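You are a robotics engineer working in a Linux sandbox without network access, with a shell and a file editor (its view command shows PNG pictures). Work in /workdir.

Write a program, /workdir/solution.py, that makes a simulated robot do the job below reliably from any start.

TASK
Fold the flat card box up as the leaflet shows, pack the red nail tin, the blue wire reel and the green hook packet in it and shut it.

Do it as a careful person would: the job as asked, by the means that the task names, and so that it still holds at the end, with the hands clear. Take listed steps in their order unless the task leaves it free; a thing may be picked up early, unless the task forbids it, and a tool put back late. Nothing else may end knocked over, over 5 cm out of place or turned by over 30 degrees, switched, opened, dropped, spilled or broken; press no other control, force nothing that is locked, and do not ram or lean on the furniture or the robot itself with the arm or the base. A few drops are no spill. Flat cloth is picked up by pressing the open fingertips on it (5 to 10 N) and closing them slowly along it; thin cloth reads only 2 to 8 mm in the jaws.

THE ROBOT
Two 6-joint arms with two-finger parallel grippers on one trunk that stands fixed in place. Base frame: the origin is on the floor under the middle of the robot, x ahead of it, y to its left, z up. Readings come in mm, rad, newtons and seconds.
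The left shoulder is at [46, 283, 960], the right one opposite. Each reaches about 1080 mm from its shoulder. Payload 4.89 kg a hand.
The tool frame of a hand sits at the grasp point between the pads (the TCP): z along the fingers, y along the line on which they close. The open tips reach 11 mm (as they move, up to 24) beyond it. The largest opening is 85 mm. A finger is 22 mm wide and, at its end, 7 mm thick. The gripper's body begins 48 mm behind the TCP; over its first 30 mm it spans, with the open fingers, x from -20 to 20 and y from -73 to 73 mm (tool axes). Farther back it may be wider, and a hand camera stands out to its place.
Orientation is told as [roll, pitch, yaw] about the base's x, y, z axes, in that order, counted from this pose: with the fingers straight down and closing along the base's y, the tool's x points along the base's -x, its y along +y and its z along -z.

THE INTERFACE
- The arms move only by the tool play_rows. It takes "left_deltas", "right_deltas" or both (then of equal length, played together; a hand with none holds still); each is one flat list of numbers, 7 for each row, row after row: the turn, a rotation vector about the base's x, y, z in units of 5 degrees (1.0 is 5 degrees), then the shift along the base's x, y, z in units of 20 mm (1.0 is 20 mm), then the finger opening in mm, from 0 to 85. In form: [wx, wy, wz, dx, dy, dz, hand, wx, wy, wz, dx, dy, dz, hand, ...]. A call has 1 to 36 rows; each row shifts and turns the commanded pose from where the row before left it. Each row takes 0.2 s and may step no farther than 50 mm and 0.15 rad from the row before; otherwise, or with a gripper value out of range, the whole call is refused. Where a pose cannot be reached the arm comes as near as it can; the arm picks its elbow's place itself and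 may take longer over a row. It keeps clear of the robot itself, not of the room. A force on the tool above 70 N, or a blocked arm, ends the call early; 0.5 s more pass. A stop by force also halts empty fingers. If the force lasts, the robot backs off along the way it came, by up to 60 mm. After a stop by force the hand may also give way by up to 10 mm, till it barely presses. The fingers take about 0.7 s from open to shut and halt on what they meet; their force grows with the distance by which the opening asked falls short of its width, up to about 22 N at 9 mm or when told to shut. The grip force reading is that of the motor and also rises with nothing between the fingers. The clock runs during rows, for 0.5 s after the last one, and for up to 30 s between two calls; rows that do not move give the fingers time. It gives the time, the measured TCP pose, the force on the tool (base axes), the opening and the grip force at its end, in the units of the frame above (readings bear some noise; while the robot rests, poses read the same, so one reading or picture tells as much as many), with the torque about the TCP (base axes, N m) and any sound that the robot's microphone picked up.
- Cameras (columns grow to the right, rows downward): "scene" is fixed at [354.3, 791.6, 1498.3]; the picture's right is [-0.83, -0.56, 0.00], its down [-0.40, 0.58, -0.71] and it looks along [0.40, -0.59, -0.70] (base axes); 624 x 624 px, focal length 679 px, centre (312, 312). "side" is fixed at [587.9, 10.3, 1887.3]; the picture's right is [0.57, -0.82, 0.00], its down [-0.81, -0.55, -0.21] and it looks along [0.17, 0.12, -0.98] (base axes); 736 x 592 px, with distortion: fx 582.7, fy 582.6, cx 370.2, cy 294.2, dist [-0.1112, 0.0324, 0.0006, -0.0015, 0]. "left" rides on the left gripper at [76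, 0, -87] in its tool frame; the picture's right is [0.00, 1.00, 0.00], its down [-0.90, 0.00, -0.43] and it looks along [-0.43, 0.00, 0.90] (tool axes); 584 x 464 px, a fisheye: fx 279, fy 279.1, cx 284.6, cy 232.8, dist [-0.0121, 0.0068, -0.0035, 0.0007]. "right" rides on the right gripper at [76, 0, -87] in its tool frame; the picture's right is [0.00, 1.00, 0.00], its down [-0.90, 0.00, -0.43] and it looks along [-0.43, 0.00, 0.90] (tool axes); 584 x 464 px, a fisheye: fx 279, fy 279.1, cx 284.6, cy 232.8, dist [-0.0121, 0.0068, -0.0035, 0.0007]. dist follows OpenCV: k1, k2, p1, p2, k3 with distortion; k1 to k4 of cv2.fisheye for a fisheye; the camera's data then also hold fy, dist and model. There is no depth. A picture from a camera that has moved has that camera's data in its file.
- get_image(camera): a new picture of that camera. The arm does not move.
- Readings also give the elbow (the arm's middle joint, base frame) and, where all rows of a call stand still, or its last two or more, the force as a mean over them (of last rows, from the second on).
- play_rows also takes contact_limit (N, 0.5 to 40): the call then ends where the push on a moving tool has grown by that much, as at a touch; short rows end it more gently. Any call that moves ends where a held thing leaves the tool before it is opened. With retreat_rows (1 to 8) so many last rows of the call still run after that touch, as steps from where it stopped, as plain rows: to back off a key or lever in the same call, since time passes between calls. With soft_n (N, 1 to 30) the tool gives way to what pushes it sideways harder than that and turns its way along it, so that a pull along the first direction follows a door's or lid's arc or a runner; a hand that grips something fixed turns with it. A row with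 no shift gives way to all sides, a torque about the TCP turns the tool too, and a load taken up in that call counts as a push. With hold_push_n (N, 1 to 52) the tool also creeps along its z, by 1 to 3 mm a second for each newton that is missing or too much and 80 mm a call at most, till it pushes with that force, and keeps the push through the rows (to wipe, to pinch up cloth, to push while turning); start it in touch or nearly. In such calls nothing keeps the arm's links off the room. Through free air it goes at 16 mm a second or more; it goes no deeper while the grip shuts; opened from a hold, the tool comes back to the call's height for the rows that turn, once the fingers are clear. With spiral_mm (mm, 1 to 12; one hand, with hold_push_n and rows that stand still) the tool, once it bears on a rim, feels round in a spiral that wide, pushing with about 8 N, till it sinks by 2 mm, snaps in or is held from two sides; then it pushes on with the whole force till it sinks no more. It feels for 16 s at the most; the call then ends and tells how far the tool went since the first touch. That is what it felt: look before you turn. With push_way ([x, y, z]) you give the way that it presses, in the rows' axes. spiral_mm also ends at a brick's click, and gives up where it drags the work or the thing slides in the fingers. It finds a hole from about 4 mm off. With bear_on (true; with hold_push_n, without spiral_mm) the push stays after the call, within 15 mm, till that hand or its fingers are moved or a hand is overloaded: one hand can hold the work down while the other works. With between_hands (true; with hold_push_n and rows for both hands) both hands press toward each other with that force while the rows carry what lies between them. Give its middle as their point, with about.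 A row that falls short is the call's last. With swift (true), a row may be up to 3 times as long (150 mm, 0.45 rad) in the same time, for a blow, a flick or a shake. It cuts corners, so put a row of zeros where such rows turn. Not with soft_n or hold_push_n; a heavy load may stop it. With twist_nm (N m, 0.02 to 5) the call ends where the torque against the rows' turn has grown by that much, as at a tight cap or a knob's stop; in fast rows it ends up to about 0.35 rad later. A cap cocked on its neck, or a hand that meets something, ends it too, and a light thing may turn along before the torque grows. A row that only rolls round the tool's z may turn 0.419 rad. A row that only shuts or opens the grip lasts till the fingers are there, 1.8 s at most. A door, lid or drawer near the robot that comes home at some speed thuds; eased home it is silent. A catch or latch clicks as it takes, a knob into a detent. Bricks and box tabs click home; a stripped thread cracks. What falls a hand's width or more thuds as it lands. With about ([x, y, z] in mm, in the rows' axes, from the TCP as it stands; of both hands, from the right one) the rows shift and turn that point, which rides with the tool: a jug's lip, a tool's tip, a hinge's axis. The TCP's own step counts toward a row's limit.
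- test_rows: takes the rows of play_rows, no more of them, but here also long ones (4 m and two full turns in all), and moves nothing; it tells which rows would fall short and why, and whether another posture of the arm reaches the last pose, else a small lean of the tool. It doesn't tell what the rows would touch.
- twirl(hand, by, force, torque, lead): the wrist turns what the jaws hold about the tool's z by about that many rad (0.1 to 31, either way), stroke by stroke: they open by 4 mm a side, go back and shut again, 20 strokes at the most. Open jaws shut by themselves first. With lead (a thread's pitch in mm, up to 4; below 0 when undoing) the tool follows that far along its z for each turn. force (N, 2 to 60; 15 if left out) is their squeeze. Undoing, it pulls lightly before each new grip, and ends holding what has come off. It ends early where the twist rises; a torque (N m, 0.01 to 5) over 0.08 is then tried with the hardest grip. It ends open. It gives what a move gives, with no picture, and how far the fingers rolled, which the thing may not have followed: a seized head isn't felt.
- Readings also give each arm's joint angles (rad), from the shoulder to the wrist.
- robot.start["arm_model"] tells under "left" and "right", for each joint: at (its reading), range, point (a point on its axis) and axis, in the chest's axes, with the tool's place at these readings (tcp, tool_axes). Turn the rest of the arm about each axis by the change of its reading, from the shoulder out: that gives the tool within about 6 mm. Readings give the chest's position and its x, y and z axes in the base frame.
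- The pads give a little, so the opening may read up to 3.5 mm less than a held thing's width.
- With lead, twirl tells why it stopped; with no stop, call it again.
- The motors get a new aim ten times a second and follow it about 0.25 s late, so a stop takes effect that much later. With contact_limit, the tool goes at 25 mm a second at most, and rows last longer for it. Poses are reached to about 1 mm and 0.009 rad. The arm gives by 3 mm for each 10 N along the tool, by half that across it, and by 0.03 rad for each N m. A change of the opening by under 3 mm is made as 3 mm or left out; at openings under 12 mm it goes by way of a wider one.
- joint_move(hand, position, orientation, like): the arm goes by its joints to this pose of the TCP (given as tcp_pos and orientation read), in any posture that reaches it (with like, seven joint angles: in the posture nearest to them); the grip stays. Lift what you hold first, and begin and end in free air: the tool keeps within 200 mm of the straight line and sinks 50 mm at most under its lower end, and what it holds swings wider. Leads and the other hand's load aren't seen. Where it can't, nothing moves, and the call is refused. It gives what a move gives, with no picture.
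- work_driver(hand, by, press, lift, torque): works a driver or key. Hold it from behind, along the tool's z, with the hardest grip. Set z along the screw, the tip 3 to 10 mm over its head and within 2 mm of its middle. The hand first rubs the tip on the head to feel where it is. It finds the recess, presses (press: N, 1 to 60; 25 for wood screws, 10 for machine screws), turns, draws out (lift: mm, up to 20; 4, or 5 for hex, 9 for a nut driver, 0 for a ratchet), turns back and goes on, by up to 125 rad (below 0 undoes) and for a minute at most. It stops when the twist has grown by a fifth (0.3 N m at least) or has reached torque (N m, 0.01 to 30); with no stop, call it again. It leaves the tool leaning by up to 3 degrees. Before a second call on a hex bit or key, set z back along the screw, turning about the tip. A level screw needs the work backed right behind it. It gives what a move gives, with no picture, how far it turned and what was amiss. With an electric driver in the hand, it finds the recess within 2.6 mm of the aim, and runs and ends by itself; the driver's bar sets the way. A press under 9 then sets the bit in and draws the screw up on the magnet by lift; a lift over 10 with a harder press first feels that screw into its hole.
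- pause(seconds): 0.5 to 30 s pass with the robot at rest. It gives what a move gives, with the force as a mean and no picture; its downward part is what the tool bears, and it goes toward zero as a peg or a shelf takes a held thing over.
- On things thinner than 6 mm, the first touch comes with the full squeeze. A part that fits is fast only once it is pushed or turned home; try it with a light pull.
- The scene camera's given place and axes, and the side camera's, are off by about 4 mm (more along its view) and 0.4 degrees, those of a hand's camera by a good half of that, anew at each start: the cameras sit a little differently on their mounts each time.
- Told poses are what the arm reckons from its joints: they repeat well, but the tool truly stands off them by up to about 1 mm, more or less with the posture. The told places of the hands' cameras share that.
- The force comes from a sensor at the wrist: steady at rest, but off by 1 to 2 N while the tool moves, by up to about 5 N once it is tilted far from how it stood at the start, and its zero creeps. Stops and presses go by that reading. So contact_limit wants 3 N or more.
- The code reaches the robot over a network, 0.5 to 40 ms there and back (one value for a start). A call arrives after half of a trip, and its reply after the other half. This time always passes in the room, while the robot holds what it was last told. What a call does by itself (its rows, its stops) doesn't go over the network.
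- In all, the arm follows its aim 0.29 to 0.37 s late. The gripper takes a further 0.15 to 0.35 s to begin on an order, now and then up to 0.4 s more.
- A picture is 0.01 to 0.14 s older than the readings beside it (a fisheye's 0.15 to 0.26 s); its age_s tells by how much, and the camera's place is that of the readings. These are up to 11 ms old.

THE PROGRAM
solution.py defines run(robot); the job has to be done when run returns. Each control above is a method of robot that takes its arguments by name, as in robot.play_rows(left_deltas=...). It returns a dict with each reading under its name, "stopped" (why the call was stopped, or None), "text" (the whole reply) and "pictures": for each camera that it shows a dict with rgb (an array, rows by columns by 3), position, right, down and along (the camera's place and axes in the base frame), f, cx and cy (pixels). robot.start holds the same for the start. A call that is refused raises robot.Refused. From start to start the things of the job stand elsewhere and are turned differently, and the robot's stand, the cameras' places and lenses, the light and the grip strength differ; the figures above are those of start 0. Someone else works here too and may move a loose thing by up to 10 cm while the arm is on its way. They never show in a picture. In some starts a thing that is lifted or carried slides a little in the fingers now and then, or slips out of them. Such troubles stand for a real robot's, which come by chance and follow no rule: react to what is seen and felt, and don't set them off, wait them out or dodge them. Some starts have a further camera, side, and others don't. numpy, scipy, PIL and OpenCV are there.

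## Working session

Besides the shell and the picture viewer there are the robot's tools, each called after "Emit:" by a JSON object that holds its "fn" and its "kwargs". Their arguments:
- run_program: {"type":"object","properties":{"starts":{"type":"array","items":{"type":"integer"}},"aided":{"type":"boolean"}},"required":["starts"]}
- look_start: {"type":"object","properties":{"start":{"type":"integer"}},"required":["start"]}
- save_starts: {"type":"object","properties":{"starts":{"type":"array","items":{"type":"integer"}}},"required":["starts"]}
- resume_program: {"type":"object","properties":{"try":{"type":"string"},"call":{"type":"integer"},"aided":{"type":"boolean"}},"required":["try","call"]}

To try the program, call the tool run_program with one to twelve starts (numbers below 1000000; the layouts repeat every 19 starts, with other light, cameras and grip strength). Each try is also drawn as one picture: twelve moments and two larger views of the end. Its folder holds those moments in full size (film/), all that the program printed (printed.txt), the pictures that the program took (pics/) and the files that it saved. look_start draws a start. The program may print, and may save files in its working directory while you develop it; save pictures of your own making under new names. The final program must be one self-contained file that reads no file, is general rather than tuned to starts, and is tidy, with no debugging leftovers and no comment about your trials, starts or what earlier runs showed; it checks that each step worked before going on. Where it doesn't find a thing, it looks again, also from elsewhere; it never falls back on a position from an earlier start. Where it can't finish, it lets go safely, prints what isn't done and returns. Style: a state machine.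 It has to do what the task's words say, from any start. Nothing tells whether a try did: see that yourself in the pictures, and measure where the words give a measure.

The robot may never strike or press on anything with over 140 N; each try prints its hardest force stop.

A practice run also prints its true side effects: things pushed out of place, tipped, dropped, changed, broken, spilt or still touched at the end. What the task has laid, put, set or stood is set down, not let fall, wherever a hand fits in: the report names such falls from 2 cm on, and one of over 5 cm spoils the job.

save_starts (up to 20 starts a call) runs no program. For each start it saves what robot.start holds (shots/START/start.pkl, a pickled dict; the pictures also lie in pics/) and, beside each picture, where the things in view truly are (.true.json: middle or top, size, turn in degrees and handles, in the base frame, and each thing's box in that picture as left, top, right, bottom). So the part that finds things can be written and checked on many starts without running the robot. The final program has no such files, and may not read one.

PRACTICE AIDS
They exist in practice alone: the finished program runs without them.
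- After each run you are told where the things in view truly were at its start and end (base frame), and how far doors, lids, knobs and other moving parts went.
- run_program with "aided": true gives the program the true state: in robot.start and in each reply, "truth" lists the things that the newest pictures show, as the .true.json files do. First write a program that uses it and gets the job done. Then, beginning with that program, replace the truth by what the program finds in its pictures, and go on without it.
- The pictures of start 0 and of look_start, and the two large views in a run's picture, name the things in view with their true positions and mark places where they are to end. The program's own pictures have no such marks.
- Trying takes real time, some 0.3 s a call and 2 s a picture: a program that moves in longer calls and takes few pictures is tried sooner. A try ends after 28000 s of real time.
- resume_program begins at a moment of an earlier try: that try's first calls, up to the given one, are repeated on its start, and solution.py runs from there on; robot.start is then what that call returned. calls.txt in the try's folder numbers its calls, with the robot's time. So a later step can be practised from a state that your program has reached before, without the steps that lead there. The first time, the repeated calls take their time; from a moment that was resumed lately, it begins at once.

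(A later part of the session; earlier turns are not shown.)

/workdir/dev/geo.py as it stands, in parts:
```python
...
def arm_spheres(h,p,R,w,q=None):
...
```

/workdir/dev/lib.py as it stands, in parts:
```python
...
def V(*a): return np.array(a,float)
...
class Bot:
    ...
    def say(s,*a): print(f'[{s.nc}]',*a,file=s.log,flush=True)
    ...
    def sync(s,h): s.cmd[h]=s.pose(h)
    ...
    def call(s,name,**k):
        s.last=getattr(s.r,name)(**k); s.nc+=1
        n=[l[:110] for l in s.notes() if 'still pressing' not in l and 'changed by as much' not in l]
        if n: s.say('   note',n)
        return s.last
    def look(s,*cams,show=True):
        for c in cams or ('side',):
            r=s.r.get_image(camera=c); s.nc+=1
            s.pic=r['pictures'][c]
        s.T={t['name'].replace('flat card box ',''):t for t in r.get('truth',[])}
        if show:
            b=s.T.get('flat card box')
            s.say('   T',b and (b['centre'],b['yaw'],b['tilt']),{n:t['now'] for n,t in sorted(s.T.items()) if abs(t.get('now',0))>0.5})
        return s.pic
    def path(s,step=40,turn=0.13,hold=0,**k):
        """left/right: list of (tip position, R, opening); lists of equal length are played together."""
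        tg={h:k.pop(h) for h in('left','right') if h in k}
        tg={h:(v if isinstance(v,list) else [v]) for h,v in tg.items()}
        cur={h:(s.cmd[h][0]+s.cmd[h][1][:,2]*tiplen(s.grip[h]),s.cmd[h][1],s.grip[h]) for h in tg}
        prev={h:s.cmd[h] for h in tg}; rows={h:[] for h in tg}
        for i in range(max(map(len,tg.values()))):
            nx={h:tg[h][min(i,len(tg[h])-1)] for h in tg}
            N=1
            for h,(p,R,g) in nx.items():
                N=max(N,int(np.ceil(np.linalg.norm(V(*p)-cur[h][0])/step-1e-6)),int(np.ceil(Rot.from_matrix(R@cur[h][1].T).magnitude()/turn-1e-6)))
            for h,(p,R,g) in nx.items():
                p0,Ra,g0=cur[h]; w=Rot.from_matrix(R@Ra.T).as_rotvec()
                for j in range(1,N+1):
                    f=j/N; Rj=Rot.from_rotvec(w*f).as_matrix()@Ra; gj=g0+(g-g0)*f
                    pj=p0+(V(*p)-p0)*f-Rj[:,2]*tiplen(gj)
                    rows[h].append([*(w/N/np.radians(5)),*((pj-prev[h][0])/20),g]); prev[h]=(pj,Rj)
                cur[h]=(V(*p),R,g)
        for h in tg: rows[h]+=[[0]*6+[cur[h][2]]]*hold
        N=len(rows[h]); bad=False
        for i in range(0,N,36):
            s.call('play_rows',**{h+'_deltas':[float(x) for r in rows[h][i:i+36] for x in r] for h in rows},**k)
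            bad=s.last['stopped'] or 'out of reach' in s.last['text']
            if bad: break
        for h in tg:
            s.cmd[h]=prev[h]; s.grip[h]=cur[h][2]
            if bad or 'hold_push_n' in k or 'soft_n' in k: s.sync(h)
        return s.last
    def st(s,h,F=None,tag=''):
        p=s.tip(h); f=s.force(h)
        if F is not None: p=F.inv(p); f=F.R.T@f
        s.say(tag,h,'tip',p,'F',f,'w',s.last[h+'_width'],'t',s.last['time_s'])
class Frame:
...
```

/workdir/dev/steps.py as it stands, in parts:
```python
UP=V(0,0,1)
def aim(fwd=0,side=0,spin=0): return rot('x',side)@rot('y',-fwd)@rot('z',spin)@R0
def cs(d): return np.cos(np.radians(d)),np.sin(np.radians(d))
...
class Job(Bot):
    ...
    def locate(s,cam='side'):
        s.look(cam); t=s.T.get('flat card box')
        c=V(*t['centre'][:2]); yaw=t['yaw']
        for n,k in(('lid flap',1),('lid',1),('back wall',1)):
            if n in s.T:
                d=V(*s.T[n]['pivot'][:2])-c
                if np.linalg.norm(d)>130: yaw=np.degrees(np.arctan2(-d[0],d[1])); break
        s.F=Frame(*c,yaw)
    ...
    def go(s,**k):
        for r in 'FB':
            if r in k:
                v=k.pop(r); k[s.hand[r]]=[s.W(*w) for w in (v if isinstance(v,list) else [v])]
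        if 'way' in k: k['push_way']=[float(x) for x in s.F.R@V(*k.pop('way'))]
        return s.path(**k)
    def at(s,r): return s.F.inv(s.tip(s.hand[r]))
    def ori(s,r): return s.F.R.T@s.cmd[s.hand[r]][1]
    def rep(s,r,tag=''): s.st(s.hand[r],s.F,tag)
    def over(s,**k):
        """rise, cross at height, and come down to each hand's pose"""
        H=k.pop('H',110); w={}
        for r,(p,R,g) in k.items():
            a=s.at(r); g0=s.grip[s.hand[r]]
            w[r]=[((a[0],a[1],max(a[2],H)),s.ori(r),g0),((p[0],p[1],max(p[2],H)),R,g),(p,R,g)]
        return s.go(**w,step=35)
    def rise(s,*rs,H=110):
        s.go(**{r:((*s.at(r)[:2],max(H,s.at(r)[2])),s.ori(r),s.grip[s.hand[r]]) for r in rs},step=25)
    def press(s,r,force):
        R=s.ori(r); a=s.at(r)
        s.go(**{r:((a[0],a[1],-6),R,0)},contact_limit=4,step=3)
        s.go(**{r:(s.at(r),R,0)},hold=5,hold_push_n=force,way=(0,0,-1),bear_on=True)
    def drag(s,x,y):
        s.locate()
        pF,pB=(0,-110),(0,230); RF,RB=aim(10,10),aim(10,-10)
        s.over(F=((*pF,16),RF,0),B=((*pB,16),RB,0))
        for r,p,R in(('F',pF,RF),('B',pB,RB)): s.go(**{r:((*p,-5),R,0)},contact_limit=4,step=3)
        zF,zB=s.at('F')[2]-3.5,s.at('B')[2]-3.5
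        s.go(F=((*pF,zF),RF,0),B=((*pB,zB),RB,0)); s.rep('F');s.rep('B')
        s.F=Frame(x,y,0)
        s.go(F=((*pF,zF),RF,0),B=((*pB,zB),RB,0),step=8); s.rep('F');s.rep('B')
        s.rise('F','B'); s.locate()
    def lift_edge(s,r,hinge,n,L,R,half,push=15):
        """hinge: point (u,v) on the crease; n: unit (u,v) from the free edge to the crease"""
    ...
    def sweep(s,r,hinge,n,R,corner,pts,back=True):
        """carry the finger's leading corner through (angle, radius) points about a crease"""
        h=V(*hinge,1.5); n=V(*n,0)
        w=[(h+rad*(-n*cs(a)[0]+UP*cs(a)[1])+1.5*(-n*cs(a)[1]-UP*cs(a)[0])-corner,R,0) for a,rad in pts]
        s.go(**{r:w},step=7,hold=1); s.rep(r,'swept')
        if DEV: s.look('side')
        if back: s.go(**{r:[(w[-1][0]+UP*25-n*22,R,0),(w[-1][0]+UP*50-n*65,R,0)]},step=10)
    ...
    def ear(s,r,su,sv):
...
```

View /workdir/runs/008_start5/film.png

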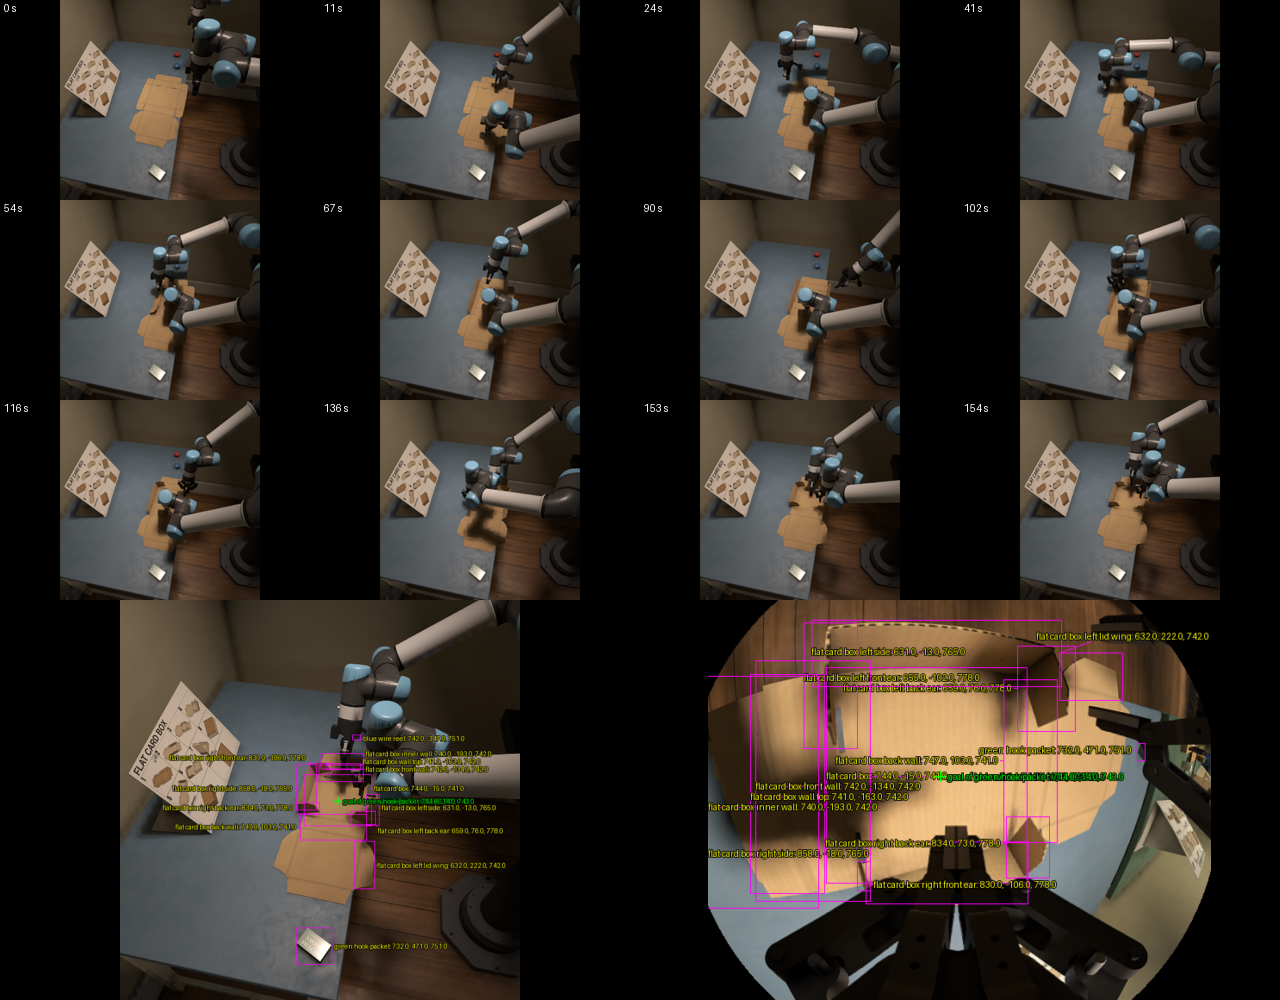

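```bash
cd /workdir; sed -i "s/if 'still pressing' not in l and/if 'still pressing' not in l and 'stops so far' not in l and/" dev/lib.py
python3 - <<'E'
s=open('/workdir/dev/lib.py').read()
s=s.replace("""{n:t['now'] for n,t in sorted(s.T.items()) if abs(t.get('now',0))>0.5})""","""' '.join(f"{''.join(w[0] for w in n.split()).upper() if n!='lid' else 'LID'}={t['now']}" for n,t in sorted(s.T.items()) if abs(t.get('now',0))>0.9))""")
open('/workdir/dev/lib.py','w').write(s)
E
cat > dev/e3.py <<'E'
def run(robot):
    s=Job(robot); s.locate(); R=aim(0,0,90)
    s.over(F=((0,-220,8),R,0))
    s.over(B=((0,-120,18),aim(0,-40),0)); s.press('B',30)
    s.lift_edge('F',(0,-144.8),(0,1),58.2,R,11); s.locate()
    s.go(B=[((0,-110,20),aim(0,-40),0),((0,20,20),aim(0,-40),0)]); s.press('B',20); s.locate()
    s.sweep('F',(0,-144.8),(0,1),R,V(0,11,0),[(10,58),(30,52),(50,47),(70,45),(90,44),(100,44)],back=False)
    for a in(120,140,160):
        s.sweep('F',(0,-144.8),(0,1),R,V(0,11,0),[(a-10,44),(a,44)],back=False)
    s.look('left')
    s.go(F=[((0,-135,50),R,0),((0,-200,70),R,0)],step=10); s.look('side','left')
E
cat dev/lib.py dev/steps.py dev/e3.py > solution.py
```

```text
(no output)
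```

Emit:
{"fn": "resume_program", "kwargs": {"try": "008_start5", "call": 78, "aided": true}}

```text
start 5: the program ran to its end; ended at 199 s after 27 calls; force stops 1, the hardest at 70 N; side effects: kit box is still touched; picture: runs/009_start5/film.png
truly, at the start (base frame, mm): flat card box middle [793.0, -33.0, 741.0], turned -2.0 degrees; red nail tin middle [762.0, -495.0, 751.0], turned -174.0 degrees; flat card box inside top [793.0, -31.0, 743.0], turned -2.0 degrees; blue wire reel middle [742.0, -347.0, 751.0], turned -79.0 degrees; green hook packet middle [732.0, 471.0, 751.0], turned -25.0 degrees; flat card box left front ear middle [660.0, -145.0, 741.0], turned to -0.0 degrees (shut 90.0, open 0.0); flat card box inner wall middle [786.0, -210.0, 741.0], turned to -0.0 degrees (shut 90.0, open 0.0); flat card box left lid wing middle [685.0, 207.0, 741.0], turned to 0.0 degrees (shut 90.0, open 0.0); flat card box left back ear middle [670.0, 90.0, 741.0], turned to 0.0 degrees (shut 90.0, open 0.0); flat card box wall top middle [787.0, -181.0, 741.0], turned to -0.0 degrees (shut 90.0, open 0.0); flat card box front wall middle [788.0, -151.0, 741.0], turned to -0.0 degrees (shut 90.0, open 0.0); flat card box lid middle [802.0, 198.0, 741.0], turned to 0.0 degrees (shut 90.0, open 0.0); flat card box left side middle [665.0, -28.0, 741.0], turned to -0.0 degrees (shut 90.0, open 0.0); flat card box back wall middle [798.0, 85.0, 741.0], turned to -0.0 degrees (shut 90.0, open 0.0); flat card box lid flap middle [807.0, 307.0, 741.0], turned to 0.0 degrees (shut 90.0, open 0.0); flat card box right front ear middle [916.0, -155.0, 741.0], turned to -0.0 degrees (shut 90.0, open 0.0)
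truly, at the end (base frame, mm): flat card box middle [747.0, 51.0, 741.0], turned -2.0 degrees; red nail tin middle [762.0, -495.0, 751.0], turned -174.0 degrees; flat card box inside top [747.0, 53.0, 743.0], turned -2.0 degrees; blue wire reel middle [742.0, -347.0, 751.0], turned -79.0 degrees; green hook packet middle [732.0, 471.0, 751.0], turned -25.0 degrees; flat card box inner wall middle [742.0, -101.0, 770.0], turned to 76.1 degrees (shut 90.0, open 0.0); flat card box front wall middle [743.0, -67.0, 742.0], turned to 1.1 degrees (shut 90.0, open 0.0); flat card box wall top middle [742.0, -97.0, 743.0], turned to 10.1 degrees (shut 90.0, open 0.0); flat card box right front ear middle [832.0, -40.0, 778.0], turned to 88.6 degrees (shut 90.0, open 0.0); flat card box left front ear middle [657.0, -34.0, 778.0], turned to 89.0 degrees (shut 90.0, open 0.0); flat card box right side middle [861.0, 48.0, 765.0], turned to 63.4 degrees (shut 90.0, open 0.0); flat card box left side middle [634.0, 55.0, 765.0], turned to 62.9 degrees (shut 90.0, open 0.0); flat card box left back ear middle [663.0, 144.0, 778.0], turned to 87.5 degrees (shut 90.0, open 0.0); flat card box right back ear middle [838.0, 139.0, 778.0], turned to 84.9 degrees (shut 90.0, open 0.0); flat card box back wall middle [751.0, 169.0, 741.0], turned to 0.0 degrees (shut 90.0, open 0.0); flat card box lid middle [755.0, 282.0, 741.0], turned to -0.0 degrees (shut 90.0, open 0.0)
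truly, parts that move: flat card box left front ear turns from 90 (shut) to 0 (open) degrees: -0 at the start, -0 to 166.8 on the way, 89 at the end; flat card box inner wall turns from 90 (shut) to 0 (open) degrees: -0 at the start, -0 to 147.7 on the way, 76.1 at the end; flat card box left lid wing turns from 90 (shut) to 0 (open) degrees: 0 at the start, 0 to 0.1 on the way, 0.1 at the end; flat card box left back ear turns from 90 (shut) to 0 (open) degrees: 0 at the start, -0.1 to 164.8 on the way, 87.5 at the end; flat card box wall top turns from 90 (shut) to 0 (open) degrees: -0 at the start, -0 to 22.7 on the way, 10.1 at the end; flat card box front wall turns from 90 (shut) to 0 (open) degrees: -0 at the start, -0 to 9.2 on the way, 1.1 at the end; flat card box lid turns from 90 (shut) to 0 (open) degrees: 0 at the start, -0.1 to 0 on the way, -0 at the end; flat card box left side turns from 90 (shut) to 0 (open) degrees: -0 at the start, -2.7 to 134.1 on the way, 62.9 at the end
```

```bash
cd /workdir; ./L
```

```text
/workdir/runs/009_start5
[1]    T ([744.0, -15.0, 741.0], -1.0, 0) LBE=88.3 LFE=89.8 LS=62.9 RBE=85.7 RFE=89.4 RS=63.4
[6] table right tip [  -0.5 -219.1   -0. ] F [-0.8 -1.1  0.8] w 0.0 t 168.8
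[7] edge right tip [  -0.3 -214.1   -0.2] F [-1.4 -3.4  0.6] w 0.0 t 171.2
[8] arc1 right tip [   0.2 -206.9   26.9] F [ 1.4 -9.8  0.5] w 0.0 t 174.5
[9] arc2 right tip [   0.2 -182.3   48.3] F [ 0.5 -5.8  2.5] w 0.0 t 177.2
[11]    T ([745.0, -15.0, 742.0], -1.0, 0) IW=18.3 LBE=88.2 LFE=89.8 LS=62.9 RBE=85.7 RFE=89.3 RS=63.4 WT=6.3
[15]    T ([747.0, 51.0, 741.0], -2.0, 0) IW=18.3 LBE=87.5 LFE=89.0 LS=62.9 RBE=84.9 RFE=88.6 RS=63.4 WT=6.3
[16] swept right tip [   0.5 -149.5   42.2] F [-0.7 -5.1  0.4] w 0.0 t 191.2
[17]    T ([747.0, 51.0, 741.0], -2.0, 0) FW=8.3 IW=82.2 LBE=87.5 LFE=89.0 LS=62.9 RBE=84.9 RFE=88.6 RS=63.4 WT=22.7
[18] swept right tip [   1.3 -134.6   38.3] F [ 0.2 -4.   0.3] w 0.0 t 192.9
[19]    T ([747.0, 51.0, 741.0], -2.0, 0) FW=9.2 IW=106.7 LBE=87.5 LFE=89.0 LS=62.9 RBE=84.9 RFE=88.6 RS=63.4 WT=22.7
[20] swept right tip [   1.  -122.2   28.7] F [ 1.  -2.8  2.2] w 0.0 t 194.6
[21]    T ([747.0, 51.0, 741.0], -2.0, 0) FW=3.2 IW=128.4 LBE=87.5 LFE=89.0 LS=62.9 RBE=84.9 RFE=88.6 RS=63.4 WT=21.5
[22] swept right tip [   0.1 -113.6   15.5] F [-0.9 -2.5  1.4] w 0.0 t 196.3
[23]    T ([747.0, 51.0, 741.0], -2.0, 0) FW=1.2 IW=147.7 LBE=87.5 LFE=89.0 LS=62.9 RBE=84.9 RFE=88.6 RS=63.4 WT=20.5
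[24]    T ([747.0, 51.0, 741.0], -2.0, 0) FW=1.2 IW=147.7 LBE=87.5 LFE=89.0 LS=62.9 RBE=84.9 RFE=88.6 RS=63.4 WT=20.5
[27]    T ([747.0, 51.0, 741.0], -2.0, 0) FW=1.1 IW=76.1 LBE=87.5 LFE=89.0 LS=62.9 RBE=84.9 RFE=88.6 RS=63.4 WT=10.1
```

```bash
cd /workdir; cat > dev/e3.py <<'E'
def jaws(p1,p2):
    """pose with the pads' tip edges at these (inward, up) points from the front crease"""
    d=V(*p2)-p1; m=(V(*p1)+p2)/2
    return ((0,m[0]-91.5,m[1]+1.5),aim(0,np.degrees(np.arctan2(d[1],d[0]))),float(np.hypot(*d)))
def run(robot):
    s=Job(robot); s.locate(); R=aim(0,0,90)
    s.over(F=((0,-220,8),R,0))
    s.over(B=((0,-120,18),aim(0,-40),0)); s.press('B',30)
    s.lift_edge('F',(0,-144.8),(0,1),58.2,R,11); s.locate()
    s.rep('B'); s.go(B=((0,-120,30),aim(0,-40),0)); s.rep('B'); s.sync('left')
    s.go(B=((0,10,20),aim(0,-40),0)); s.rep('B'); s.press('B',20); s.locate()
    R=aim(0,45)
    s.go(F=[((0,-225,40),s.ori('F'),0),((0,-225,30),R,0),((0,-215,8),R,0)],step=15)
    P=lambda a,r: (0,-91.5-r*cs(a)[0],1.5+r*cs(a)[1])
    s.go(F=[(P(4,97),R,0)]+[(P(a,93),R,0) for a in range(10,50,10)],step=7,hold=1); s.rep('F'); s.look('side')
    s.go(F=[(P(a,92),R,0) for a in range(50,101,10)],step=7,hold=1); s.rep('F'); s.look('side','left')
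    for p1,p2 in(((-14,57),(22,93)),((-8,48),(32,80)),((-4,36),(39,63)),((-2.5,27),(41,48)),((-2,23),(35,35)),((-2,22),(26,27)),((-2,22),(17,23)),((-2,22),(10,22))):
        s.go(F=jaws(p1,p2),step=5,turn=0.06,hold=2); s.rep('F',str(p2)); s.look('left')
    s.go(F=(s.at('F'),s.ori('F'),0),hold=4); s.rep('F'); s.look('left')
E
cat dev/lib.py dev/steps.py dev/e3.py > solution.py
```

```text
(no output)
```

Emit:
{"fn": "resume_program", "kwargs": {"try": "008_start5", "call": 78, "aided": true}}

```text
start 5: the program ran to its end; ended at 218 s after 40 calls; force stops 1, the hardest at 71 N; side effects: kit box is still touched; kit box inner is still touched; picture: runs/010_start5/film.png
truly, at the start (base frame, mm): flat card box middle [793.0, -33.0, 741.0], turned -2.0 degrees; red nail tin middle [762.0, -495.0, 751.0], turned -174.0 degrees; flat card box inside top [793.0, -31.0, 743.0], turned -2.0 degrees; blue wire reel middle [742.0, -347.0, 751.0], turned -79.0 degrees; green hook packet middle [732.0, 471.0, 751.0], turned -25.0 degrees; flat card box left front ear middle [660.0, -145.0, 741.0], turned to -0.0 degrees (shut 90.0, open 0.0); flat card box inner wall middle [786.0, -210.0, 741.0], turned to -0.0 degrees (shut 90.0, open 0.0); flat card box left lid wing middle [685.0, 207.0, 741.0], turned to 0.0 degrees (shut 90.0, open 0.0); flat card box left back ear middle [670.0, 90.0, 741.0], turned to 0.0 degrees (shut 90.0, open 0.0); flat card box wall top middle [787.0, -181.0, 741.0], turned to -0.0 degrees (shut 90.0, open 0.0); flat card box front wall middle [788.0, -151.0, 741.0], turned to -0.0 degrees (shut 90.0, open 0.0); flat card box lid middle [802.0, 198.0, 741.0], turned to 0.0 degrees (shut 90.0, open 0.0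); flat card box left side middle [665.0, -28.0, 741.0], turned to -0.0 degrees (shut 90.0, open 0.0); flat card box back wall middle [798.0, 85.0, 741.0], turned to -0.0 degrees (shut 90.0, open 0.0); flat card box lid flap middle [807.0, 307.0, 741.0], turned to 0.0 degrees (shut 90.0, open 0.0); flat card box right front ear middle [916.0, -155.0, 741.0], turned to -0.0 degrees (shut 90.0, open 0.0)
truly, at the end (base frame, mm): flat card box middle [746.0, -12.0, 741.0], turned -1.0 degrees; red nail tin middle [762.0, -495.0, 751.0], turned -174.0 degrees; flat card box inside top [746.0, -11.0, 743.0], turned -1.0 degrees; blue wire reel middle [743.0, -321.0, 751.0], turned -79.0 degrees; green hook packet middle [732.0, 471.0, 751.0], turned -25.0 degrees; flat card box wall top middle [745.0, -93.0, 797.0], turned to 16.5 degrees (shut 90.0, open 0.0); flat card box inner wall middle [745.0, -66.0, 803.0], turned to 56.4 degrees (shut 90.0, open 0.0); flat card box front wall middle [745.0, -99.0, 768.0], turned to 100.2 degrees (shut 90.0, open 0.0); flat card box back wall middle [749.0, 106.0, 741.0], turned to 0.0 degrees (shut 90.0, open 0.0); flat card box right front ear middle [835.0, -83.0, 774.0], turned to 130.5 degrees (shut 90.0, open 0.0); flat card box left front ear middle [655.0, -80.0, 774.0], turned to 131.0 degrees (shut 90.0, open 0.0); flat card box right back ear middle [831.0, 77.0, 776.0], turned to 85.3 degrees (shut 90.0, open 0.0); flat card box left back ear middle [665.0, 78.0, 777.0], turned to 87.8 degrees (shut 90.0, open 0.0); flat card box right side middle [857.0, -14.0, 767.0], turned to 69.8 degrees (shut 90.0, open 0.0); flat card box left side middle [635.0, -10.0, 766.0], turned to 69.3 degrees (shut 90.0, open 0.0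); flat card box lid middle [751.0, 219.0, 741.0], turned to -0.0 degrees (shut 90.0, open 0.0)
truly, parts that move: flat card box left front ear turns from 90 (shut) to 0 (open) degrees: -0 at the start, -0 to 142 on the way, 131 at the end; flat card box inner wall turns from 90 (shut) to 0 (open) degrees: -0 at the start, -0 to 68.4 on the way, 56.4 at the end; flat card box left lid wing turns from 90 (shut) to 0 (open) degrees: 0 at the start, 0 to 0.1 on the way, 0.1 at the end; flat card box left back ear turns from 90 (shut) to 0 (open) degrees: 0 at the start, 0 to 88.3 on the way, 87.8 at the end; flat card box wall top turns from 90 (shut) to 0 (open) degrees: -0 at the start, -0 to 21.7 on the way, 16.5 at the end; flat card box front wall turns from 90 (shut) to 0 (open) degrees: -0 at the start, -0 to 101.6 on the way, 100.2 at the end; flat card box lid turns from 90 (shut) to 0 (open) degrees: 0 at the start, -0.1 to 0.1 on the way, -0 at the end; flat card box left side turns from 90 (shut) to 0 (open) degrees: -0 at the start, -0 to 75.1 on the way, 69.3 at the end
```

```bash
cd /workdir; ./L; cat > M <<'E'
#!/usr/bin/env python3
# M cam n [cols] : montage of the last n pictures of that camera in the last run
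import sys,glob,os
from PIL import Image
d=os.environ.get('RUN') and glob.glob('/workdir/runs/'+os.environ['RUN']+'*')[0] or sorted(glob.glob('/workdir/runs/*'))[-1]
fs=sorted(glob.glob(f'{d}/pics/*_{sys.argv[1]}.png'))
sel=sys.argv[2]
fs=[fs[int(i)] for i in sel.split(',') if i] if ',' in sel else fs[-int(sel):]
C=int(sys.argv[3]) if len(sys.argv)>3 else 3
ims=[Image.open(f) for f in fs]; w,h=ims[0].size
im=Image.new('RGB',(w*min(C,len(ims)),h*((len(ims)+C-1)//C)))
for i,a in enumerate(ims): im.paste(a.rotate(180) if sys.argv[1] in('left','right') else a,(w*(i%C),h*(i//C)))
im.save('/tmp/a.png'); print([os.path.basename(f) for f in fs])
E
chmod +x M; ./M left 6
```

```text
/workdir/runs/010_start5
[1]    T ([744.0, -15.0, 741.0], -1.0, 0) LBE=88.3 LFE=89.8 LS=62.9 RBE=85.7 RFE=89.4 RS=63.4
[6] table right tip [  -0.5 -219.1   -0. ] F [-0.8 -1.1  0.8] w 0.0 t 168.8
[7] edge right tip [  -0.3 -214.1   -0.2] F [-1.4 -3.4  0.6] w 0.0 t 171.2
[8] arc1 right tip [   0.2 -206.9   26.9] F [ 1.4 -9.8  0.5] w 0.0 t 174.5
[9] arc2 right tip [   0.2 -181.9   48.4] F [-0.3 -6.2  3.9] w 0.0 t 177.2
[11]    T ([745.0, -15.0, 742.0], -1.0, 0) IW=19.1 LBE=88.2 LFE=89.8 LS=62.9 RBE=85.7 RFE=89.3 RS=63.4 WT=5.9
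[11]  left tip [   0.4 -119.2    4.7] F [-4.3 -0.3 29.8] w 0.0 t 180.8
[12]  left tip [  -0.6 -119.8   13.3] F [ 1.3 -2.3 -1.6] w 0.0 t 181.7
[13]  left tip [-0.  10.3 19.9] F [ 2.  -3.7 -1.5] w 0.0 t 183.2
[16]    T ([745.0, -15.0, 741.0], -1.0, 0) IW=19.1 LBE=88.2 LFE=89.7 LS=62.9 RBE=85.7 RFE=89.3 RS=63.4 WT=5.9
[18]  right tip [   0.3 -161.8   57.7] F [-2.  -5.   1.5] w 0.0 t 195.5
[19]    T ([745.0, -15.0, 741.0], -1.0, 0) FW=25.1 IW=33.1 LBE=88.2 LFE=89.7 LS=62.9 RBE=85.7 RFE=89.3 RS=63.4 WT=15.3
[20]  right tip [  0.  -75.2  89.1] F [-0.6 -3.7  2.5] w 0.0 t 200.0
[22]    T ([745.0, -15.0, 741.0], -1.0, 0) FW=83.0 IW=32.4 LBE=88.2 LFE=89.7 LS=62.9 RBE=85.7 RFE=89.3 RS=63.4 WT=15.1
[23] (22, 93) right tip [  0.3 -86.7  73.8] F [-0.7 -2.5  4.7] w 50.7 t 201.9
[24]    T ([745.0, -15.0, 741.0], -1.0, 0) FW=83.9 IW=33.9 LBE=88.2 LFE=89.8 LS=62.9 RBE=85.7 RFE=89.4 RS=63.4 WT=15.2
[25] (32, 80) right tip [  0.8 -78.7  64.6] F [-0.7 -1.9  6.6] w 51.1 t 203.6
[26]    T ([745.0, -15.0, 741.0], -1.0, 0) FW=88.8 IW=42.1 LBE=88.2 LFE=102.0 LS=63.6 RBE=85.7 RFE=101.7 RS=64.2 WT=18.7
[27] (39, 63) right tip [  1.4 -71.2  55.4] F [-1.8  3.2 15.6] w 52.4 t 205.5
[28]    T ([745.0, -15.0, 741.0], -1.0, 0) FW=95.2 IW=50.5 LBE=88.2 LFE=118.0 LS=67.5 RBE=85.7 RFE=117.4 RS=68.1 WT=19.9
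[29] (41, 48) right tip [  1.8 -67.6  51.1] F [-5.4  6.3 30.4] w 52.1 t 207.8
[30]    T ([745.0, -15.0, 741.0], -1.0, 0) FW=99.3 IW=55.5 LBE=88.2 LFE=128.7 LS=71.7 RBE=85.7 RFE=128.0 RS=72.3 WT=19.4
[31] (35, 35) right tip [  1.8 -65.5  52.7] F [-6.5 14.9 47.7] w 44.5 t 210.2
[32]    T ([745.0, -15.0, 741.0], -1.0, 0) FW=98.9 IW=60.5 LBE=88.2 LFE=131.2 LS=73.5 RBE=85.7 RFE=130.5 RS=74.0 WT=18.5
[33] (26, 27) right tip [  1.8 -66.1  55.1] F [-10.5  20.4  58. ] w 40.1 t 211.9
[34]    T ([746.0, -15.0, 741.0], -1.0, 0) FW=98.1 IW=68.4 LBE=88.2 LFE=131.3 LS=74.3 RBE=85.7 RFE=130.6 RS=74.6 WT=13.6
[35]    note ['stopped in row 5 (right hand): the force on the tool passed its limit at 71 N (the readings are from after the']
[35] (17, 23) right tip [  2.9 -68.6  58.2] F [-9.3 27.7 62.4] w 30.4 t 213.4
[36]    T ([746.0, -15.0, 741.0], -1.0, 0) FW=98.5 IW=66.4 LBE=88.2 LFE=134.6 LS=75.1 RBE=85.6 RFE=136.5 RS=75.3 WT=15.9
[37]    note ['stopped in row 7 (right hand): the held thing left the tool; the commanded pose is now the measured one']
[37] (10, 22) right tip [  4.  -69.7  60. ] F [-2.5 -0.8  8.5] w 12.0 t 215.4
[38]    T ([746.0, -12.0, 741.0], -1.0, 0) FW=101.6 IW=60.3 LBE=87.9 LFE=142.0 LS=70.5 RBE=85.3 RFE=141.7 RS=70.8 WT=17.3
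[39]  right tip [  4.8 -69.2  61.7] F [-0.7 -0.2  9.6] w 0.0 t 217.7
[40]    T ([746.0, -12.0, 741.0], -1.0, 0) FW=100.2 IW=56.4 LBE=87.8 LFE=131.0 LS=69.3 RBE=85.3 RFE=130.5 RS=69.8 WT=16.5
['136_left.png', '138_left.png', '140_left.png', '142_left.png', '144_left.png', '146_left.png']
```

View /tmp/a.png

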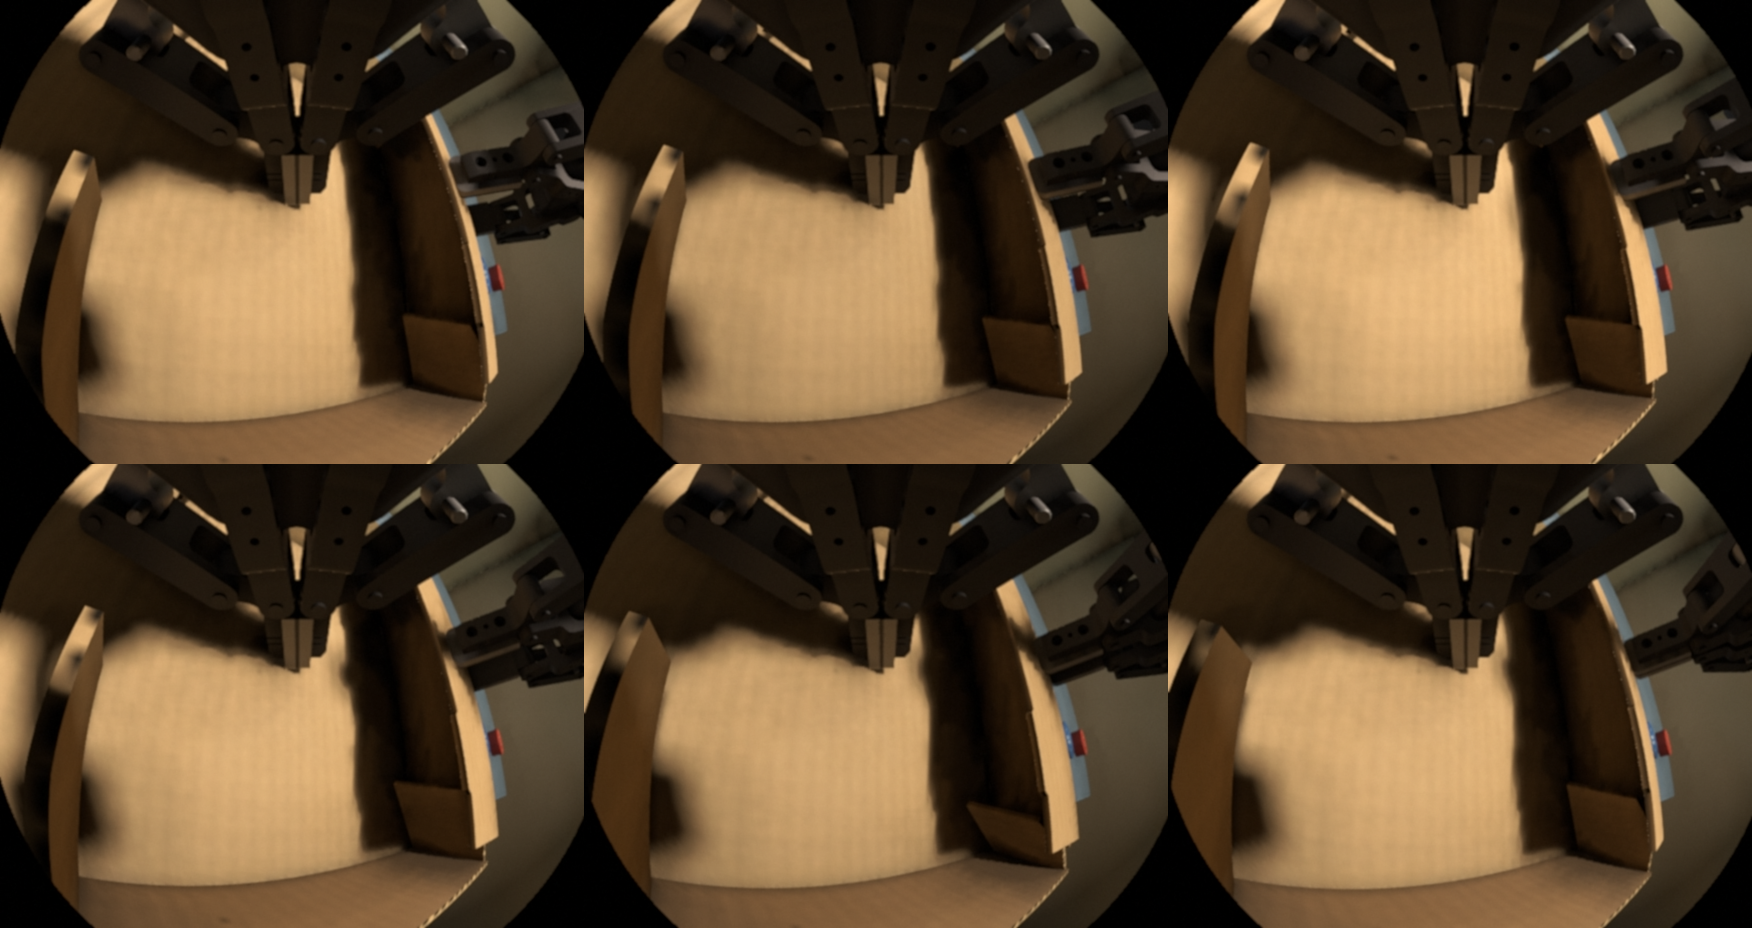

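```bash
cd /workdir
python3 - <<'E'
s=open('/workdir/dev/lib.py').read()
s=s.replace("""        N=len(rows[h]); bad=False
        for i in range(0,N,36):
            s.call('play_rows',**{h+'_deltas':[float(x) for r in rows[h][i:i+36] for x in r] for h in rows},**k)
""","""        N=len(rows[h]); bad=False
        s.devcheck(rows)
        for i in range(0,N,36):
            s.call('play_rows',**{h+'_deltas':[float(x) for r in rows[h][i:i+36] for x in r] for h in rows},**k)
""")
s=s.replace("""    def st(s,h""","""    def devcheck(s,rows):
        import sys
        if '/workdir/dev' not in sys.path: sys.path.insert(0,'/workdir/dev')
        import geo
        P={h:s.cmd[h] for h in s.cmd}; g=dict(s.grip); worst=(999,0); q={h:np.array(s.last[h+'_joint angles'])[geo.J] for h in P}; S={}
        N=len(next(iter(rows.values())))
        for i in range(N):
            for h in rows:
                r=np.array(rows[h][i]); P[h]=(P[h][0]+r[3:6]*20,Rot.from_rotvec(r[:3]*np.radians(5)).as_matrix()@P[h][1]); g[h]=r[6]
            if i%2 and i<N-1: continue
            for h in P:
                if h in rows or h not in S:
                    H,A,q[h],e=geo.arm_spheres(h,*P[h],g[h],q[h]); S[h]=np.vstack([H,A])
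            worst=min(worst,(geo.gap(S['left'],S['right']),i))
        if worst[0]<12: s.say('   GAP %.0f in row %d'%worst)
    def st(s,h""")
open('/workdir/dev/lib.py','w').write(s)
s=open('/workdir/dev/steps.py').read()
s=s.replace("""    def press(s,r,force):""","""    def unpress(s,r):
        s.go(**{r:(s.at(r)+UP*32,s.ori(r),0)},step=12); s.sync(s.hand[r])
    def home(s,*rs):
        for r in rs:
            s.over(**{r:((-30,-190,130),aim(0,10),0) if r=='F' else ((-30,230,130),aim(0,-10),0)})
    def press(s,r,force):""")
s=s.replace("""        zF,zB=s.at('F')[2]-3.5,s.at('B')[2]-3.5
        s.go(F=((*pF,zF),RF,0),B=((*pB,zB),RB,0)); s.rep('F');s.rep('B')
        s.F=Frame(x,y,0)
        s.go(F=((*pF,zF),RF,0),B=((*pB,zB),RB,0),step=8); s.rep('F');s.rep('B')
        s.rise('F','B'); s.locate()""","""        zF,zB=s.at('F')[2]-7,s.at('B')[2]-7
        s.go(F=((*pF,zF),RF,0),B=((*pB,zB),RB,0),step=3); s.rep('F');s.rep('B')
        s.F=Frame(x,y,0)
        s.go(F=((*pF,zF),RF,0),B=((*pB,zB),RB,0),step=8); s.rep('F');s.rep('B')
        s.rise('F','B'); s.locate()""")
open('/workdir/dev/steps.py','w').write(s)
E
cat > dev/e3.py <<'E'
def run(robot):
    s=Job(robot); s.drag(725,10)
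    R=aim(35,10); c=-11*R[:,0]
    s.over(F=((-185,-40,-25),R,0)); s.over(B=((10,40,18),aim(0,-35),0)); s.press('B',25)
    def sw(angles): s.sweep('F',(-101.5,-40),(1,0),R,c,[(a,41) for a in angles],back=False)
    s.sweep('F',(-101.5,-40),(1,0),R,c,[(-20,60),(-18,45)]+[(a,41) for a in range(0,141,10)],back=False)
    sw(range(130,39,-10))
    for i in range(2): sw(range(50,141,10)); sw(range(130,39,-10))
    sw(range(50,141,10)); s.call('pause',seconds=30); s.say('held 30'); sw(range(130,39,-10))
    sw(range(50,181,10)); s.rep('F'); sw(range(170,39,-10))
    s.rise('F'); s.locate()
    s.ear('F',-1,-1); s.look('side')
E
cat dev/lib.py dev/steps.py dev/e3.py > solution.py
```

```text
(no output)
```

Emit:
{"fn": "run_program", "kwargs": {"starts": [5], "aided": true}}

```text
start 5: the program ran to its end; ended at 126 s after 45 calls; force stops 1, the hardest at 70 N; side effects: none; picture: runs/011_start5/film.png
truly, at the start (base frame, mm): flat card box middle [793.0, -33.0, 741.0], turned -2.0 degrees; red nail tin middle [762.0, -495.0, 751.0], turned -174.0 degrees; flat card box inside top [793.0, -31.0, 743.0], turned -2.0 degrees; blue wire reel middle [742.0, -347.0, 751.0], turned -79.0 degrees; green hook packet middle [732.0, 471.0, 751.0], turned -25.0 degrees; flat card box left front ear middle [660.0, -145.0, 741.0], turned to -0.0 degrees (shut 90.0, open 0.0); flat card box inner wall middle [786.0, -210.0, 741.0], turned to -0.0 degrees (shut 90.0, open 0.0); flat card box left lid wing middle [685.0, 207.0, 741.0], turned to 0.0 degrees (shut 90.0, open 0.0); flat card box left back ear middle [670.0, 90.0, 741.0], turned to 0.0 degrees (shut 90.0, open 0.0); flat card box wall top middle [787.0, -181.0, 741.0], turned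 to -0.0 degrees (shut 90.0, open 0.0); flat card box front wall middle [788.0, -151.0, 741.0], turned to -0.0 degrees (shut 90.0, open 0.0); flat card box lid middle [802.0, 198.0, 741.0], turned to 0.0 degrees (shut 90.0, open 0.0); flat card box left side middle [665.0, -28.0, 741.0], turned to -0.0 degrees (shut 90.0, open 0.0); flat card box back wall middle [798.0, 85.0, 741.0], turned to -0.0 degrees (shut 90.0, open 0.0); flat card box lid flap middle [807.0, 307.0, 741.0], turned to 0.0 degrees (shut 90.0, open 0.0); flat card box right front ear middle [916.0, -155.0, 741.0], turned to -0.0 degrees (shut 90.0, open 0.0)
truly, at the end (base frame, mm): flat card box middle [775.0, 37.0, 742.0], turned 3.0 degrees; red nail tin middle [762.0, -495.0, 751.0], turned -174.0 degrees; flat card box inside top [775.0, 39.0, 744.0], turned 3.0 degrees; blue wire reel middle [742.0, -347.0, 751.0], turned -79.0 degrees; green hook packet middle [732.0, 471.0, 751.0], turned -25.0 degrees; flat card box left front ear middle [682.0, -85.0, 769.0], turned to 5.8 degrees (shut 90.0, open 0.0); flat card box left side middle [673.0, 32.0, 769.0], turned to 88.1 degrees (shut 90.0, open 0.0); flat card box back wall middle [769.0, 155.0, 742.0], turned to 0.3 degrees (shut 90.0, open 0.0); flat card box left back ear middle [651.0, 144.0, 767.0], turned to -34.3 degrees (shut 90.0, open 0.0); flat card box front wall middle [781.0, -81.0, 742.0], turned to -1.6 degrees (shut 90.0, open 0.0); flat card box right side middle [903.0, 44.0, 742.0], turned to 0.2 degrees (shut 90.0, open 0.0); flat card box right back ear middle [897.0, 161.0, 742.0], turned to 1.2 degrees (shut 90.0, open 0.0); flat card box wall top middle [783.0, -111.0, 741.0], turned to 1.3 degrees (shut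 90.0, open 0.0); flat card box inner wall middle [784.0, -140.0, 742.0], turned to 1.3 degrees (shut 90.0, open 0.0); flat card box lid middle [763.0, 268.0, 741.0], turned to 0.0 degrees (shut 90.0, open 0.0); flat card box right front ear middle [909.0, -74.0, 743.0], turned to 0.1 degrees (shut 90.0, open 0.0)
truly, parts that move: flat card box left front ear turns from 90 (shut) to 0 (open) degrees: -0 at the start, -47.6 to 21.6 on the way, 5.8 at the end; flat card box inner wall turns from 90 (shut) to 0 (open) degrees: -0 at the start, -0 to 1.3 on the way, 1.3 at the end; flat card box left lid wing turns from 90 (shut) to 0 (open) degrees: 0 at the start, 0 to 0.3 on the way, 0.3 at the end; flat card box left back ear turns from 90 (shut) to 0 (open) degrees: 0 at the start, -47.5 to 0 on the way, -34.3 at the end; flat card box wall top turns from 90 (shut) to 0 (open) degrees: -0 at the start, -0 to 1.4 on the way, 1.3 at the end; flat card box front wall turns from 90 (shut) to 0 (open) degrees: -0 at the start, -1.6 to -0 on the way, -1.6 at the end; flat card box lid turns from 90 (shut) to 0 (open) degrees: 0 at the start, -0.2 to 0.1 on the way, 0 at the end; flat card box left side turns from 90 (shut) to 0 (open) degrees: -0 at the start, -0 to 152.9 on the way, 88.1 at the end
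```

```bash
cd /workdir; ./L
```

```text
/workdir/runs/011_start5
[1]    T ([793.0, -33.0, 741.0], -2.0, 0) 
[5]  right tip [   0.1 -110.     4.5] F [-1.8 -1.5 10.8] w 0.0 t 8.3
[5]  left tip [  0.6 230.4   3.8] F [ 1.8 -0.5 11.9] w 0.0 t 8.3
[6]  right tip [   1.6 -111.1    4.2] F [ 2.2 -5.9 10.9] w 0.0 t 11.4
[6]  left tip [  1.5 229.2   3.8] F [ 4.7 -3.1 13.6] w 0.0 t 11.4
[8]    T ([739.0, 2.0, 742.0], -1.0, 0) 
[14] swept right tip [-79.9 -38.5  26.5] F [-3.1 -0.6  1.8] w 0.0 t 31.5
[15]    T ([740.0, 2.0, 741.0], -1.0, 0) LS=134.3
[16] swept right tip [-143.5  -38.3   21. ] F [-0.8 -1.2 -1.9] w 0.0 t 36.5
[17]    T ([740.0, 2.0, 741.0], -1.0, 0) LS=71.1
[18] swept right tip [-81.  -38.4  25.1] F [-3.8  0.2  1.9] w 0.0 t 41.5
[19]    T ([740.0, 2.0, 741.0], -1.0, 0) LS=134.4
[20] swept right tip [-143.9  -38.    21.1] F [-1.4 -0.9 -2.1] w 0.0 t 46.4
[21]    T ([740.0, 2.0, 741.0], -1.0, 0) LS=74.1
[22] swept right tip [-81.1 -38.   25. ] F [-3.7 -0.6  2.4] w 0.0 t 51.3
[23]    T ([740.0, 2.0, 741.0], -1.0, 0) LS=134.5
[24] swept right tip [-143.7  -37.9   21.2] F [-1.5 -0.8 -2. ] w 0.0 t 56.2
[25]    T ([740.0, 2.0, 741.0], -1.0, 0) LS=76.0
[26] swept right tip [-80.9 -38.   24.8] F [-3.2 -1.7  1.7] w 0.0 t 61.1
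[27]    T ([741.0, 2.0, 741.0], -1.0, 0) LS=134.6
[28] held 30
[29] swept right tip [-143.3  -37.9   20.9] F [-1.6 -1.1 -2.3] w 0.0 t 96.6
[30]    T ([741.0, 2.0, 741.0], -1.0, 0) LS=80.1
[31] swept right tip [-74.1 -38.1  16.5] F [-17.1  -6.3  38.8] w 0.0 t 103.1
[32]    T ([741.0, 2.0, 741.0], -1.0, 0) LBE=-47.5 LFE=-47.6 LS=152.9
[32]  right tip [-74.1 -38.1  16.5] F [-17.1  -6.3  38.8] w 0.0 t 103.1
[33] swept right tip [-143.5  -38.    20.7] F [-0.8 -0.9 -2.5] w 0.0 t 109.7
[34]    T ([741.0, 2.0, 741.0], -1.0, 0) LBE=-34.5 LFE=-34.5 LS=87.9
[36]    T ([741.0, 2.0, 741.0], -1.0, 0) LBE=-34.5 LFE=-34.5 LS=87.9
[38]    note ['stopped in row 17 (left hand): the force on the tool passed its limit at 70 N (the readings are from after the']
[38] ear right tip [-97.8 -94.7  22.2] F [-0.7 -0.1 -1.3] w 46.4 t 120.2
[39]    T ([762.0, 29.0, 742.0], 1.0, 0) FW=-1.6 IW=1.3 LBE=-34.3 LFE=21.6 LS=97.1 RBE=1.2 WT=1.4
[40] pinch right tip [-98.  -64.3  20.5] F [-0.3 -0.9 -0.9] w 12.3 t 122.8
[42]    T ([775.0, 37.0, 742.0], 3.0, 0) FW=-1.6 IW=1.3 LBE=-34.3 LFE=5.8 LS=88.1 RBE=1.2 WT=1.3
[45]    T ([775.0, 37.0, 742.0], 3.0, 0) FW=-1.6 IW=1.3 LBE=-34.3 LFE=5.8 LS=88.1 RBE=1.2 WT=1.3
```

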